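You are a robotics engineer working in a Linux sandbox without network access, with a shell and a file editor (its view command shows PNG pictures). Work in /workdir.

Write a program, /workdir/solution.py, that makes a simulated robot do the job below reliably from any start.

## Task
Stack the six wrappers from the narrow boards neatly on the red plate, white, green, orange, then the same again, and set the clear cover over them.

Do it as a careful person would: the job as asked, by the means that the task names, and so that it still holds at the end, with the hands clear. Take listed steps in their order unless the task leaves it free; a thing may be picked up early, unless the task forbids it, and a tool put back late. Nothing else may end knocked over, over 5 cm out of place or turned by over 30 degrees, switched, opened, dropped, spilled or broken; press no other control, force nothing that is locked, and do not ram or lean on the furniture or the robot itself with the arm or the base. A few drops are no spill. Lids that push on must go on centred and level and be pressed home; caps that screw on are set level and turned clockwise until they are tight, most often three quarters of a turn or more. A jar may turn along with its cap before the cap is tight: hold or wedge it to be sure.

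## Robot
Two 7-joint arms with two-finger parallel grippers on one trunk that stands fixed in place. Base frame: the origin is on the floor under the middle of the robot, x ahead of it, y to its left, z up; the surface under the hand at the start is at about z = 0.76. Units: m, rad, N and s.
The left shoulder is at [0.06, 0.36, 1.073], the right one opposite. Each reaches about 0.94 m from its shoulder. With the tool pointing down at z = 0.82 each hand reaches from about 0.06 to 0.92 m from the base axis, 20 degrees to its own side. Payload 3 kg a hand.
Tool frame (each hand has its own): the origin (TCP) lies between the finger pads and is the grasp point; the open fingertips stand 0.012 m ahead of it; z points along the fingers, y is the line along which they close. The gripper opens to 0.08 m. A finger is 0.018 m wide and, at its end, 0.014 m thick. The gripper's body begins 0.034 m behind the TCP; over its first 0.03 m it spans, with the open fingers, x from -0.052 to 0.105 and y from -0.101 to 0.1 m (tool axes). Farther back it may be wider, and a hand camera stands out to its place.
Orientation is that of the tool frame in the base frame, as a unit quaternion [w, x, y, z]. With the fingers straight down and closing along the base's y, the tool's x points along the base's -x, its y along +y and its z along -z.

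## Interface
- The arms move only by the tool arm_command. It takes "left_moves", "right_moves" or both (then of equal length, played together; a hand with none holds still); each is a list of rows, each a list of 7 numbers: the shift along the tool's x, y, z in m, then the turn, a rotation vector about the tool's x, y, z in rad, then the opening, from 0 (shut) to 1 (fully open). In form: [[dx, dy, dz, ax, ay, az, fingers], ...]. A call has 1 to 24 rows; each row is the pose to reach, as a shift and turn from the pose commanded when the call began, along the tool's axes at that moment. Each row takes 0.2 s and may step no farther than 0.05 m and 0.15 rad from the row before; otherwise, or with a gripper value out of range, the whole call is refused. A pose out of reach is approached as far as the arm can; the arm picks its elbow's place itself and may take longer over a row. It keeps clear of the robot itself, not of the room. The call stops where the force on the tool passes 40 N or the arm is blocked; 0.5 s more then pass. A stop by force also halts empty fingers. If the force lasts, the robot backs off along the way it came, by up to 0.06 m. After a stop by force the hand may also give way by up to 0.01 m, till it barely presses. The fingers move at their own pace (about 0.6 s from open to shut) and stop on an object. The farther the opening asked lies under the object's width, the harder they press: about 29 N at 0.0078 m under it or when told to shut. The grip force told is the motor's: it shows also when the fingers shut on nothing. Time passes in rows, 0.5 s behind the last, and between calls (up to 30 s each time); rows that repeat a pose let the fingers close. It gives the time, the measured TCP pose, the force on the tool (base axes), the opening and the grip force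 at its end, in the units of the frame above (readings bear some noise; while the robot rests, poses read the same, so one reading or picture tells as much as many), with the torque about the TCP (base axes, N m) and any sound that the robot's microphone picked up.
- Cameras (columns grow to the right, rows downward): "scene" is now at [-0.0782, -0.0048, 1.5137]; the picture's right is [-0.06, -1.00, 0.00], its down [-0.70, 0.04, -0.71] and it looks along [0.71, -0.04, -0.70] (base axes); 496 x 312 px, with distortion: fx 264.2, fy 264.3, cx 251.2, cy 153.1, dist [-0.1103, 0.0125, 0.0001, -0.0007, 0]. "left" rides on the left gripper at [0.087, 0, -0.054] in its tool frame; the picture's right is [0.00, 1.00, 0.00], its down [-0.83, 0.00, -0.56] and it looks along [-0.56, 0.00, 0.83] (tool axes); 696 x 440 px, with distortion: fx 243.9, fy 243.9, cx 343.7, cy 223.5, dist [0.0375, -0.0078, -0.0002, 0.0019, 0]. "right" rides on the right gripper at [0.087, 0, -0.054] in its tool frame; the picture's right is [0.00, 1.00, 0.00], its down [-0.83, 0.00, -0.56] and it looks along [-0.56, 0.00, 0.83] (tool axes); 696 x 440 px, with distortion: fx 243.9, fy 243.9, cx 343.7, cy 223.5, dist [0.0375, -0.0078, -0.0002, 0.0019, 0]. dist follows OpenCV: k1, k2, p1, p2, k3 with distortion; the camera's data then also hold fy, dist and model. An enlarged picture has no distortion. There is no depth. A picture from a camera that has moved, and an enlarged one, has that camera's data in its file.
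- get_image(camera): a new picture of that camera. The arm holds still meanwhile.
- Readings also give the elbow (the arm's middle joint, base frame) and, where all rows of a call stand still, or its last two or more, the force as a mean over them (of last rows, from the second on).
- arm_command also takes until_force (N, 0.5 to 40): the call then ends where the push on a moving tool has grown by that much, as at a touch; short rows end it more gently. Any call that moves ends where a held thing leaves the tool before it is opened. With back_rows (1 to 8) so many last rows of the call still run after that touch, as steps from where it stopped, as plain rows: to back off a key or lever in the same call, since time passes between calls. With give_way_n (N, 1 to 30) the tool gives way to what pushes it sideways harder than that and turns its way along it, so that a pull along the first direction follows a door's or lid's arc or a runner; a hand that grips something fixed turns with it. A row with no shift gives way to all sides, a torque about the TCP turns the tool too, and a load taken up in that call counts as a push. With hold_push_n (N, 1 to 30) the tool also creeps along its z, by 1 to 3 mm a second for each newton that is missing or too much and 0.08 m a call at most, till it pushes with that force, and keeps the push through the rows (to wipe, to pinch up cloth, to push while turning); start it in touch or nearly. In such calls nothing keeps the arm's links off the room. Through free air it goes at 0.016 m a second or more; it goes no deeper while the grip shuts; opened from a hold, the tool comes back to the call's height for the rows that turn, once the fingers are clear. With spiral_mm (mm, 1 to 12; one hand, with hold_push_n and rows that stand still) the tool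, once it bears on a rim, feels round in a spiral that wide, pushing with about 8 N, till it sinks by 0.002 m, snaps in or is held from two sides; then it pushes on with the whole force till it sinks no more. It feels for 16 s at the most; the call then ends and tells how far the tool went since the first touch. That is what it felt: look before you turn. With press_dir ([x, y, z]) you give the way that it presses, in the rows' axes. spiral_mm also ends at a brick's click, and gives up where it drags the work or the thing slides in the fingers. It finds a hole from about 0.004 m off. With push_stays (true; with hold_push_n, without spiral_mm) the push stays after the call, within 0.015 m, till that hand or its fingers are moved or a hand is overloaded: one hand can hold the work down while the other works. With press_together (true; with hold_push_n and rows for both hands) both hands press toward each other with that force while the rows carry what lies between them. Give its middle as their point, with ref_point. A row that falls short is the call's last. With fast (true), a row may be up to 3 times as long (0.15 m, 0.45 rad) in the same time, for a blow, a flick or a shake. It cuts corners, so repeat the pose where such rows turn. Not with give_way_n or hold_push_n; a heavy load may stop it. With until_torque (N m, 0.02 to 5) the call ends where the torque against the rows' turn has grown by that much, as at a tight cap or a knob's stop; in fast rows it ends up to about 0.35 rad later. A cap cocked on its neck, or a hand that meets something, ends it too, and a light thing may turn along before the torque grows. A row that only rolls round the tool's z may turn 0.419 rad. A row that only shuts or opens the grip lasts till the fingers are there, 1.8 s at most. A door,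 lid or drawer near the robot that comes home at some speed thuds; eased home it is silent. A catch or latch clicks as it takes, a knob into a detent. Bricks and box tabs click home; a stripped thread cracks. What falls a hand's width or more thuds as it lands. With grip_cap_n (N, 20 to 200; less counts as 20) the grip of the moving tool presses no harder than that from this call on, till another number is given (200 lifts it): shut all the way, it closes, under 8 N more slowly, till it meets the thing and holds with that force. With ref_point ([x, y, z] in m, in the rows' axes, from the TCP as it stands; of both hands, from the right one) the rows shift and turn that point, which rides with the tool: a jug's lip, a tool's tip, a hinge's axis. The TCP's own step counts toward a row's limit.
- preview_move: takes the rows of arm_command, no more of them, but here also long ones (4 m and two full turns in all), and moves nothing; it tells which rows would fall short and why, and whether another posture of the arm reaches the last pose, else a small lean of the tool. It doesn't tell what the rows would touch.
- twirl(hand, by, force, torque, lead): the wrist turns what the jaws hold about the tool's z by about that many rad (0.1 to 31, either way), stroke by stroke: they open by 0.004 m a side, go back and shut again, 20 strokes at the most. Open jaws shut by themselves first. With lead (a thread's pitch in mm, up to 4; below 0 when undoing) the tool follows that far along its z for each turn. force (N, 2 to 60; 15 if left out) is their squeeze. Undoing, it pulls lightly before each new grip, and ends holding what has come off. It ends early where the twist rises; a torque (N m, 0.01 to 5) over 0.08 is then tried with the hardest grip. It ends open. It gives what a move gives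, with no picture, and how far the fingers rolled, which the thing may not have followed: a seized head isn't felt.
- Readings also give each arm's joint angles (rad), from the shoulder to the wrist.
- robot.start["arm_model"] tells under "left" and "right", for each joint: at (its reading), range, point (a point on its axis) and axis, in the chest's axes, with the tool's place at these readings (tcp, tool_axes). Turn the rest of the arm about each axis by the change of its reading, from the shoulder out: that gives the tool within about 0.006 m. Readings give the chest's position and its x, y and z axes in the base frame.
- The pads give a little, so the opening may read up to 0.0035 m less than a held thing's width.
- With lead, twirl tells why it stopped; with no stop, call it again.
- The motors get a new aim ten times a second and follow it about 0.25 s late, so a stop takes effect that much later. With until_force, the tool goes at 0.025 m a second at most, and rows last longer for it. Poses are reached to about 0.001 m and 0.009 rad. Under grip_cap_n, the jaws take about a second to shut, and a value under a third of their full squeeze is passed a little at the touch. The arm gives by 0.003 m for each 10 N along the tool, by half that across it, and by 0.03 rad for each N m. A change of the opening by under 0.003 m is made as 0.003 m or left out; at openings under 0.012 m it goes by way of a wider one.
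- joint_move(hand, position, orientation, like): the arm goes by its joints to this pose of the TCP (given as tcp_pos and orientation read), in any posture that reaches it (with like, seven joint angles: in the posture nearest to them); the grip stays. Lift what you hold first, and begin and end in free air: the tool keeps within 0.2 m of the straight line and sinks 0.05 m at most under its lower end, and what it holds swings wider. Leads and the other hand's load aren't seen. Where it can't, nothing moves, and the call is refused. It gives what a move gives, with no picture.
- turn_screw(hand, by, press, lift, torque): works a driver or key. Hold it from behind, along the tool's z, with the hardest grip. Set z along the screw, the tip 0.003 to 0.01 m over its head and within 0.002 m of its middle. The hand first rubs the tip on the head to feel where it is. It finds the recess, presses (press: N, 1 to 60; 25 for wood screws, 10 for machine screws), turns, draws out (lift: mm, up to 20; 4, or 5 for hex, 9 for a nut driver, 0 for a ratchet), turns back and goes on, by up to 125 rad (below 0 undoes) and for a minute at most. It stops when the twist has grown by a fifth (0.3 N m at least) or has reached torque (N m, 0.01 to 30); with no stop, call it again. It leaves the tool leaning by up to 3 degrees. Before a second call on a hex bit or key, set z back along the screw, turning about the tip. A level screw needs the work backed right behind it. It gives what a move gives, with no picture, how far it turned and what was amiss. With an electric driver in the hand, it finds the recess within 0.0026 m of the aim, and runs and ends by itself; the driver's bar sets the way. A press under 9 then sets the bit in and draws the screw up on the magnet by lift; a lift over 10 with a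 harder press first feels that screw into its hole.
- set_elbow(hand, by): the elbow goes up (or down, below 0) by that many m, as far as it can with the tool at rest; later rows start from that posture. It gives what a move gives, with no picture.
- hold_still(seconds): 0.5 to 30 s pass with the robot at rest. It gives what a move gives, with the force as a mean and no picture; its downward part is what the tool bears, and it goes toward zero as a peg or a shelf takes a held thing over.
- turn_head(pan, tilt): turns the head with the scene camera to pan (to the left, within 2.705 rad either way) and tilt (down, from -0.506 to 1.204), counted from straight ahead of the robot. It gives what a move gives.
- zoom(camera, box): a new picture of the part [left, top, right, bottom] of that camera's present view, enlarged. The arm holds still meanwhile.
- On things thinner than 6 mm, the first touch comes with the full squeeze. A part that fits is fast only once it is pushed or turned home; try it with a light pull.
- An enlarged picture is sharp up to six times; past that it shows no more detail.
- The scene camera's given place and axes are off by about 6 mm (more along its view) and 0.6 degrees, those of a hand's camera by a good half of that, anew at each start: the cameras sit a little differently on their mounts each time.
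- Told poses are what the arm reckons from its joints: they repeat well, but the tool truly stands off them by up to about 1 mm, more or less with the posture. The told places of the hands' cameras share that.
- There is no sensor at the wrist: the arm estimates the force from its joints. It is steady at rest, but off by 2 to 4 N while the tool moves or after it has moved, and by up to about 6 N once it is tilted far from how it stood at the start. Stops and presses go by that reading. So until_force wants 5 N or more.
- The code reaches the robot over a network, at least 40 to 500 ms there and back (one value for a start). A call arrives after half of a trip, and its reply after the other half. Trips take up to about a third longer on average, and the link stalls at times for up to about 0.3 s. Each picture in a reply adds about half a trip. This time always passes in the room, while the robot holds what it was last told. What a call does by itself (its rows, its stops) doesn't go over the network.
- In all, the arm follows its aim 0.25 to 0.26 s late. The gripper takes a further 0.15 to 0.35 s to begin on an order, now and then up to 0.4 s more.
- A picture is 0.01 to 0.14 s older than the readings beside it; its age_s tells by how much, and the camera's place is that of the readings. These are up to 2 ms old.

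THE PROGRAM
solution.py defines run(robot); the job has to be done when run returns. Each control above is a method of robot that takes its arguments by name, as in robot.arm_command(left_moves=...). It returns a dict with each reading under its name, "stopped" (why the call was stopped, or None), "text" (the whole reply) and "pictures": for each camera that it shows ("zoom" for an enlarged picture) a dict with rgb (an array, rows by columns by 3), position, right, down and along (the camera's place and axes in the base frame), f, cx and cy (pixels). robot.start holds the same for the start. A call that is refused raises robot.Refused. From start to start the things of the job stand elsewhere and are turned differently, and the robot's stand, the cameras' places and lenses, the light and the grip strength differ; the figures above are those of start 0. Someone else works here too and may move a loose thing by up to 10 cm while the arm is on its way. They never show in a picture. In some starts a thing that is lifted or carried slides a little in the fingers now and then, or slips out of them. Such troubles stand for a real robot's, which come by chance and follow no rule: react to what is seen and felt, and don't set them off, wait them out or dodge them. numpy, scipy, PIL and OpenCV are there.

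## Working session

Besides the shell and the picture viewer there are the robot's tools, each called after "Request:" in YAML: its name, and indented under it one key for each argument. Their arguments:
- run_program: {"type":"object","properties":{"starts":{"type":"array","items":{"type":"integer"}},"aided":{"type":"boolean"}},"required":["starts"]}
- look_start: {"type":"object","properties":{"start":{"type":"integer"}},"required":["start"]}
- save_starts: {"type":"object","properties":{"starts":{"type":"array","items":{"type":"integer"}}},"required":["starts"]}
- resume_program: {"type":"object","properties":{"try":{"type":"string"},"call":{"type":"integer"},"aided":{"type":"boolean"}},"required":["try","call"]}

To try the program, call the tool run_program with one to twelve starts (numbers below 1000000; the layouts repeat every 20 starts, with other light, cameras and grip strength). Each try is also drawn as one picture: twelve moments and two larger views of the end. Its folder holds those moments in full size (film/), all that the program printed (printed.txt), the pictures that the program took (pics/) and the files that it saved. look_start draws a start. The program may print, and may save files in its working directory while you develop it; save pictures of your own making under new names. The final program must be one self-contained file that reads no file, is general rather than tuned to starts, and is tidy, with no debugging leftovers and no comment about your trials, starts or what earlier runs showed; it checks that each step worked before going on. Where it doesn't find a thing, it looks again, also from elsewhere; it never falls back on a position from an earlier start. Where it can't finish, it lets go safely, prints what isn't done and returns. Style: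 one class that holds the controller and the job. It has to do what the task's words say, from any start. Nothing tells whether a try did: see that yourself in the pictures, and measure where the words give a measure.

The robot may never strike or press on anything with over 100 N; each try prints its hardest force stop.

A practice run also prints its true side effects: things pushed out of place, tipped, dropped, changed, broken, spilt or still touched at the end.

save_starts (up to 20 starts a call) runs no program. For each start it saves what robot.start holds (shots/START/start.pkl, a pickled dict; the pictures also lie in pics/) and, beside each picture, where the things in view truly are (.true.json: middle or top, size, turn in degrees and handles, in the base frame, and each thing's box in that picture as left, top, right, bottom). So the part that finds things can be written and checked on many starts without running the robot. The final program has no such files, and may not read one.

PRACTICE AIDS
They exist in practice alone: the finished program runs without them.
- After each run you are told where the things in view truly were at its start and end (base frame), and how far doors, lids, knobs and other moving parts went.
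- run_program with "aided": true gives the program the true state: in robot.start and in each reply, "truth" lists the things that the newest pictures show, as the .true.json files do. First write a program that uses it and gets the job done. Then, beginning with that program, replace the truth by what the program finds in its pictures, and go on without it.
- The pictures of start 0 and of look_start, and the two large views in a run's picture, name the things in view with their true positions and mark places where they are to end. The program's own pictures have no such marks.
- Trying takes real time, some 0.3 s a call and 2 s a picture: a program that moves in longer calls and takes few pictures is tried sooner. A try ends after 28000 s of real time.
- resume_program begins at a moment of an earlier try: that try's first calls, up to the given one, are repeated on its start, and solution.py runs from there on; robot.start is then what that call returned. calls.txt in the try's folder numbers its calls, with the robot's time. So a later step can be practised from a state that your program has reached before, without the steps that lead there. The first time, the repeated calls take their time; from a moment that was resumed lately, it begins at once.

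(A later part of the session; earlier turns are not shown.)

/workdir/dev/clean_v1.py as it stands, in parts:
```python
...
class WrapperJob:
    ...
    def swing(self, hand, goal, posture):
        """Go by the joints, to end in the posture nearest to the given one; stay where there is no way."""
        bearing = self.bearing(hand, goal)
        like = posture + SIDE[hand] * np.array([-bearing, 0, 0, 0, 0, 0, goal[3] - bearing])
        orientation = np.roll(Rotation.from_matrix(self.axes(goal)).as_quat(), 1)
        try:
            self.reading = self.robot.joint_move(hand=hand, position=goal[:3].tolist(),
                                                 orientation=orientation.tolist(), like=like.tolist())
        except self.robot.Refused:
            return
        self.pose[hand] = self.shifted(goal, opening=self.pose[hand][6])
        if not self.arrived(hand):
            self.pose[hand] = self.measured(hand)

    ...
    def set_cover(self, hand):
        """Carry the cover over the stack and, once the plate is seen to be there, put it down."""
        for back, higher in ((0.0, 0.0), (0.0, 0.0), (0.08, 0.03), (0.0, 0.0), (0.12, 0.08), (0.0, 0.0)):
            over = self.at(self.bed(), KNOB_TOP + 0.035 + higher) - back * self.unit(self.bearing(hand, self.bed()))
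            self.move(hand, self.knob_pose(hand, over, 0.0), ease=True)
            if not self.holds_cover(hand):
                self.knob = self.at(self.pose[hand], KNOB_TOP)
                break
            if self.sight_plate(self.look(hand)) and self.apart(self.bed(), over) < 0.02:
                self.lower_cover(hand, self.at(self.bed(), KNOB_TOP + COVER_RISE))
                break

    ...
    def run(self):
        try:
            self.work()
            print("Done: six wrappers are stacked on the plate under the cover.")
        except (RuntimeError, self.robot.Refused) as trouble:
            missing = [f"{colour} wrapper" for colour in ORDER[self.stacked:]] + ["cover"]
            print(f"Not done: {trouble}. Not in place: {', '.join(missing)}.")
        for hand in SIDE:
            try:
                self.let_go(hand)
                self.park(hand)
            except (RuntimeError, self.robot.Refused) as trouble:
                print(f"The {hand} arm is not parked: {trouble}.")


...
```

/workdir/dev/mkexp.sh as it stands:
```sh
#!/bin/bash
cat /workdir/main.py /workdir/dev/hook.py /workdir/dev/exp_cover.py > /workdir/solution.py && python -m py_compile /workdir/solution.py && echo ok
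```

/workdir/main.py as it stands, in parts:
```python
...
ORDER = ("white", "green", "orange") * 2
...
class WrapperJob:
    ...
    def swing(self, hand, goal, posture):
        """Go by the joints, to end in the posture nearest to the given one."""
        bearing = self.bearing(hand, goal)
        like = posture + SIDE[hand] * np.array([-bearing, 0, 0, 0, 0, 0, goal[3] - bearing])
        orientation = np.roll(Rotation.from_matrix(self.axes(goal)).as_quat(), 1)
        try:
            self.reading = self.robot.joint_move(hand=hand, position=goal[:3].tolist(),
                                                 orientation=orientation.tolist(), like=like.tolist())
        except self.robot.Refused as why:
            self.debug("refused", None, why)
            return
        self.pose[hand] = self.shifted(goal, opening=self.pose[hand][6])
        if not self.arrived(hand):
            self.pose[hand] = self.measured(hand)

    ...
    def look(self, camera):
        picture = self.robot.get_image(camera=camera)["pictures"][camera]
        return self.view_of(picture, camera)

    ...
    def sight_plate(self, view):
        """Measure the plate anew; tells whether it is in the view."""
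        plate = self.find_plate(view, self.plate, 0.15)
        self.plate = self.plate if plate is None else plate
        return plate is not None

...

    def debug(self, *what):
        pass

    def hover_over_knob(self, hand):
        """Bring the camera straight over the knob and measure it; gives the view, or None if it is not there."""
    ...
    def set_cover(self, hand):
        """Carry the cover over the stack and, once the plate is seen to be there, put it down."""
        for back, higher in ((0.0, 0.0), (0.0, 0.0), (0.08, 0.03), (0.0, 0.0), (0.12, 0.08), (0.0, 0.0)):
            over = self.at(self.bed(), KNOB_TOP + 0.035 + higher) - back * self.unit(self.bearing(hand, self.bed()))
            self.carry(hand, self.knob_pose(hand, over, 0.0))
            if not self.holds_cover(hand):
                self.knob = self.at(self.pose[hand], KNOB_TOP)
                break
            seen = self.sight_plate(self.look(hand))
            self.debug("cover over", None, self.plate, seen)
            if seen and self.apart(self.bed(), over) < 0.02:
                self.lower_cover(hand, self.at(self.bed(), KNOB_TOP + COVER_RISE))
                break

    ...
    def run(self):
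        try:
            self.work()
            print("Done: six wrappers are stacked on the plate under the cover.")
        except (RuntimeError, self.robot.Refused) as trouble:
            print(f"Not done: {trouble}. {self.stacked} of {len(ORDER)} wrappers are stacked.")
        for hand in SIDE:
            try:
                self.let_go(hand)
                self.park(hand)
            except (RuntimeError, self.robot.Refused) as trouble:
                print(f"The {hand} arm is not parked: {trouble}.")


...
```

```bash
cd /workdir && python dev/jstat.py '035_*' | awk 'NR>2 && (NR<11 || (NR>32 && NR<41))'; python dev/summ.py '035_*' | grep -v '^ *$' | cut -c1-220
```

```text
164
035_start74 80 bed right [-0.52  0.2   0.75  2.45 -2.19  0.01  0.38] 0.58 4 [ 0.49 -0.16  0.9 ]
035_start57 86 bed right [-0.52  0.36  0.56  2.29 -1.67  0.05 -0.17] 0.63 6 [ 0.61 -0.24  0.89]
035_start74 83 held right [-0.42  0.45  0.62  2.48 -2.17  0.16  0.24] 0.55 4 [ 0.45 -0.18  0.79]
035_start41 127 bed right [-1.04  0.47  1.19  2.48 -1.89  0.26 -0.1 ] 0.56 4 [ 0.53 -0.19  0.89]
035_start64 78 bed right [-1.06  0.48  1.22  2.49 -1.88  0.28 -0.12] 0.54 4 [ 0.52 -0.19  0.9 ]
035_start33 143 cover over right [-0.07  0.49 -0.    2.07 -1.84 -0.1  -1.45] 0.47 6 [ 0.65 -0.3   0.85]
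035_start57 89 held right [-0.48  0.56  0.51  2.3  -1.76  0.15 -0.14] 0.72 6 [ 0.56 -0.25  0.79]
by margin
035_start59 150 cover over left [ 0.23  1.56  1.12  0.79 -1.62  0.55 -2.61] 0.16 2 [ 0.75 -0.21  0.85]
035_start74 131 hover right [-2.1   0.62  1.59  2.85 -2.14  0.31 -0.19] 0.19 4 [ 0.42 -0.38  0.89]
035_start64 117 hover right [-2.1   0.8   1.55  2.83 -2.06  0.53 -0.24] 0.21 4 [ 0.44 -0.42  0.89]
035_start41 49 hover right [-1.82  1.42  1.46  2.5  -2.06  1.07 -0.5 ] 0.31 2 [ 0.57 -0.47  0.89]
035_start28 144 cover over left [-0.    1.4   1.12  1.2  -1.57  0.75 -2.51] 0.33 2 [ 0.72 -0.15  0.85]
035_start41 58 held right [-1.28  1.38  1.25  2.57 -2.1   1.03 -0.48] 0.35 2 [ 0.49 -0.21  0.79]
035_start41 55 bed right [-1.33  1.36  1.48  2.58 -2.04  1.02 -0.49] 0.37 2 [ 0.52 -0.19  0.9 ]
035_start28 | wR (1,-4) =2,-2 | gR (-4,-2) =-2,-1 | oR (-4,-3) (-1,-1) =1,0 | wR (-2,0) =-0,0 | gR (0,-2) =2,-1 | oR (0,-3) =2,-2
    w[3 0] g[1 -1] o[4 1] w[2 2] g[5 2] o[6 2]  13:survey6 136:knob 138:knob 147:touch 155:knob 157:knob DONE 273s
035_start33 | wR (1,-2) =1,-2 | gR (-3,-2) =-3,-1 | oR (-0,-1) =-2,-2 | wR (4,-1) (2,-1) =0,-1 | gR (1,-1) =1,-1 | oR (2,-2) =2,-2
    w[2 -1] g[-1 -3] o[-2 -2] w[-1 -2] g[1 -2] o[3 -2]  13:survey6 135:knob 137:knob 146:touch 149:knob 151:knob DONE 260s
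035_start41 | wR (3,-2) =2,-2 | gR (2,-0) =2,-2 | oR (-2,-1) =-3,-1 | wR (1,-2) =1,-3 | gL (-2,-1) =0,0 | oR (4,0) (2,1) =1,0
    w[2 0] g[5 -1] o[2 -3] w[5 -3] g[3 -3] o[6 -1]  13:survey6 
      [ 36    61] MOVED white wrapper [ 593. -583.  781.] by 6.2
      140:knob 142:knob 151:touch 159:knob 161:knob DONE 301s
035_start57 | wR (5,-2) (2,-0) =1,0 | gR (2,-1) =2,-1 | oR (6,-1) (0,-0) =-1,-2 | wR (-1,-2) =-3,-2 | gR (2,-3) =2,-2 | oR (0,-2) =1,-2
    w[0 1] g[3 1] o[0 1] w[0 0] g[3 0] o[2 0]  13:survey6 141:knob 143:knob 152:touch 155:knob 157:knob DONE 338s
035_start59 | wR (2,-3) =2,-2 | gR (-0,-1) =2,-1 | oR (-2,-2) =-0,-1 | wR (-0,-0) =0,-0 | gR (-2,-3) =0,-1 | oR (-2,-0) =-2,-0
    w[2 -1] g[5 -1] o[4 0] w[5 1] g[4 1] o[2 1]  13:survey6 
      [119   229] MOVED orange wrapper [621. 231. 781.] by 6.2
      133:knob 135:knob 142:knob 144:knob 153:touch 161:knob 163:knob DONE 321s
035_start62 | wR (-0,-1) =-0,-1 | gR (-2,-0) =-2,-1 | oR (3,-0) =2,-1 | wR (4,-3) (0,-1) =-1,-1 | gR (-2,-2) =-3,-2 | oR (-1,-1) =-1,-2
    w[1 0] g[-1 -2] o[2 -2] w[1 -2] g[-1 -3] o[-1 -2]  24:survey6 
      [ 82   147] MOVED orange wrapper [495.  84. 781.] by 6.2
      [ 97   177] MOVED white wrapper [ 542. -735.  781.] by 6.2
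      147:knob 149:knob 158:touch 161:knob 163:knob DONE 298s
035_start64 | wR (-1,-1) =-0,-2 | gL (-2,-2) =-1,-0 | oR (-0,-1) =-0,-1 | wR (3,-2) =4,-2 | gR (-4,-1) =-2,-1 | oR (-0,-2) =-0,-2
    w[1 -1] g[-1 -1] o[1 -1] w[5 -1] g[0 -2] o[3 -2]  13:survey6 
      [ 74   132] MOVED orange wrapper [467. 205. 781.] by 6.2
      136:knob 138:knob 147:touch 155:knob 157:knob DONE 288s
035_start74 | wR (-2,0) =-1,-1 | gL (-3,-3) =-3,-1 | oR (-1,-1) =-1,-1 | wR (1,-1) =1,-1 | gR (-3,0) =-1,-1 | oR (-1,-1) =-0,-1
    w[0 0] g[-4 1] o[-1 0] w[0 1] g[-1 0] o[0 1]  13:survey6 150:knob 152:knob 161:touch 169:knob 171:knob DONE 309s
```

```bash
cd /workdir && cp main.py dev/main_v5.py && cat > dev/clean.py <<'EOF'
import re
s=open('/workdir/main.py').read()
def rep(a,b):
    global s
    assert a in s,a
    s=s.replace(a,b)
rep('''        except self.robot.Refused as why:
            self.debug("refused", None, why)
''','''        except self.robot.Refused:
''')
rep('''    def debug(self, *what):
        pass

''','')
s=re.sub(r'\n *self\.debug\(.*\)','',s)
rep('''            seen = self.sight_plate(self.look(hand))
            if seen and self.apart''','''            if self.sight_plate(self.look(hand)) and self.apart''')
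open('/workdir/solution.py','w').write(s)
EOF
python - <<'EOF'
s=open('/workdir/main.py').read()
s=s.replace('"""Go by the joints, to end in the posture nearest to the given one."""','"""Go by the joints, to end in the posture nearest to the given one; stay where there is no way."""')
s=s.replace('''            print(f"Not done: {trouble}. {self.stacked} of {len(ORDER)} wrappers are stacked.")''','''            missing = [f"{colour} wrapper" for colour in ORDER[self.stacked:]] + ["cover"]
            print(f"Not done: {trouble}. Not in place: {', '.join(missing)}.")''')
open('/workdir/main.py','w').write(s)
EOF
python dev/clean.py && python -m py_compile solution.py && diff dev/clean_v1.py solution.py; awk 'length>116{print FILENAME": "FNR": "length}' solution.py; grep -n "debug\|open(\|pickle\|truth" solution.py; python -m pyflakes solution.py 2>&1 | head
```

```text
39c39
< CARRY_HEIGHT, SWING_HEIGHT = TABLE + 0.135, TABLE + 0.22
---
> HOVER_HEIGHT, CARRY_HEIGHT, SWING_HEIGHT = TABLE + 0.11, TABLE + 0.135, TABLE + 0.22
41,42c41,42
< FAR_POSTURE = np.array([-1.0, 0.9, 1.1, 2.1, -1.3, 0.9, 0.9])
< NEAR_POSTURE = np.array([-1.7, 0.6, 1.4, 2.7, -2.3, 0.3, 1.5])
---
> FAR_POSTURE = np.array([-1.1, 1.1, 1.2, 2.1, -1.5, 0.9, 0.9])
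> NEAR_POSTURE = np.array([-1.9, 0.8, 1.4, 2.7, -2.1, 0.4, 1.3])
44,45c44,45
< ROLL = ((0.0005, 0.077, 32), (0.008, 0.069, 32), (0.0205, 0.060, 32), (0.0335, 0.051, 31),
<         (0.045, 0.041, 29), (0.054, 0.030, 27), (0.061, 0.021, 24), (0.066, 0.012, 22))
---
> ROLL = ((-0.0012, 0.077, 32), (0.0063, 0.069, 32), (0.0188, 0.060, 32), (0.0318, 0.051, 31),
>         (0.0433, 0.041, 29), (0.0523, 0.030, 27), (0.0593, 0.021, 24), (0.0643, 0.012, 22))
177c177
<     def travel(self, hand, goal, cramped=False):
---
>     def travel(self, hand, goal):
184c184
<             if too_near.any() and bool(attempt) != cramped:
---
>             if attempt and too_near.any():
186,187c186
<             height = max(self.pose[hand][2], goal[2], TABLE + 0.11)
<             if self.move(hand, self.raised(self.pose[hand], height), self.raised(goal, height), goal, goal):
---
>             if self.move(hand, *[self.raised(pose, HOVER_HEIGHT) for pose in (self.pose[hand], goal)], goal, goal):
190a190,197
>     def carry(self, hand, goal, cramped=False):
>         """Bring a held thing gently to a pose in free air; by the joints if the arm is cramped or falls short."""
>         if cramped or not (self.move(hand, goal, ease=True) or self.reading["stopped"]):
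>             above = self.shifted(goal, 0.07 * UP)
>             self.move(hand, self.raised(self.pose[hand], above[2]), step=0.02, ease=True)
>             self.swing(hand, above, FAR_POSTURE)
>             self.move(hand, goal, step=0.02, ease=True)
> 
255c262
<             "orange": (yellow - 0.46, red - 0.05, 0.7 - red),
---
>             "orange": (yellow - 0.65 * red - 0.22, red + 0.02, 0.7 - red),
340c347
<             wrapper.overhang = wrapper.radius + offsets[offset + 4] - BOARD_WIDTH
---
>             wrapper.overhang = WRAPPER_RADIUS + offsets[offset + 4] - BOARD_WIDTH
461c468
<         tip = wrapper.centre + (under - wrapper.radius) * self.unit(heading)
---
>         tip = wrapper.centre + (under - WRAPPER_RADIUS) * self.unit(heading)
468,469c475,476
<     def plan_grip(self, wrapper):
<         """The cost, hand and heading of the best grip: both places in reach, free table under the hand."""
---
>     def plan_grip(self, wrapper, hands=tuple(SIDE)):
>         """The cost, hand and heading of the best grip: in reach, not cramped, free table under the hand."""
472c479
<         for hand in SIDE:
---
>         for hand in hands:
481,482c488,489
<                 cost = (max(at_board, at_plate, 0.62) + 0.05 * abs(slant) + 0.02 * at_board
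<                         + 3 * max(0.04 - room, 0) + 0.03 * failures)
---
>                 cost = (max(at_board, at_plate, 0.62) + 0.05 * abs(slant) + 0.6 * max(0.35 - at_board, 0)
>                         + 0.02 * at_board + 3 * max(0.04 - room, 0) + 0.03 * failures)
488c495
<         for _ in range(6):
---
>         for attempt in range(8):
495,496c502
<             over = self.grip_pose(hand, known, heading, -0.006, TABLE + 0.11)
<             if not self.travel(hand, over, cramped=self.apart(over, SHOULDER[hand]) < 0.45):
---
>             if not self.travel(hand, self.grip_pose(hand, known, heading, -0.006, HOVER_HEIGHT)):
505,506c511,513
<             _, best, new_heading = self.plan_grip(seen)
<             if best == hand and self.apart(seen.centre, known.centre) < 0.02 and abs(new_heading - heading) < 0.25:
---
>             cost, _, new_heading = self.plan_grip(seen, [hand])
>             well_placed = cost < self.plan_grip(seen)[0] + 0.015 and abs(new_heading - heading) < 0.25
>             if self.apart(seen.centre, known.centre) < 0.02 and (well_placed or attempt > 2):
541c548
<     def find_bed(self, hand):
---
>     def find_bed(self, hand, cramped):
543c550
<         for higher in (0.0, 0.0, 0.05, 0.12, 0.2):
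---
>         for attempt, higher in enumerate((0.0, 0.0, 0.05, 0.12, 0.2)):
547c554
<             self.move(hand, self.shifted(over, -0.02 * self.unit(heading)), ease=True)
---
>             self.carry(hand, self.shifted(over, -0.02 * self.unit(heading)), cramped and not attempt)
556c563
<         aim = np.zeros(3)
---
>         aim, cramped = np.zeros(3), False
558c565
<             bed = self.find_bed(hand)
---
>             bed = self.find_bed(hand, cramped)
565a573
>             cramped = not rolled
569c577
<             lying = self.fit_round(points, top, WRAPPER_RADIUS, 20, slack=1e-5)
---
>             lying = self.fit_round(points, top, WRAPPER_RADIUS, 32, slack=1e-5)
665c673
<         self.move(hand, self.shifted(seat, 0.034 * UP), ease=True)
---
>         self.carry(hand, self.shifted(seat, 0.034 * UP))
676c684
<             self.move(hand, self.knob_pose(hand, over, 0.0), ease=True)
---
>             self.carry(hand, self.knob_pose(hand, over, 0.0))
python3.13: No module named pyflakes
```

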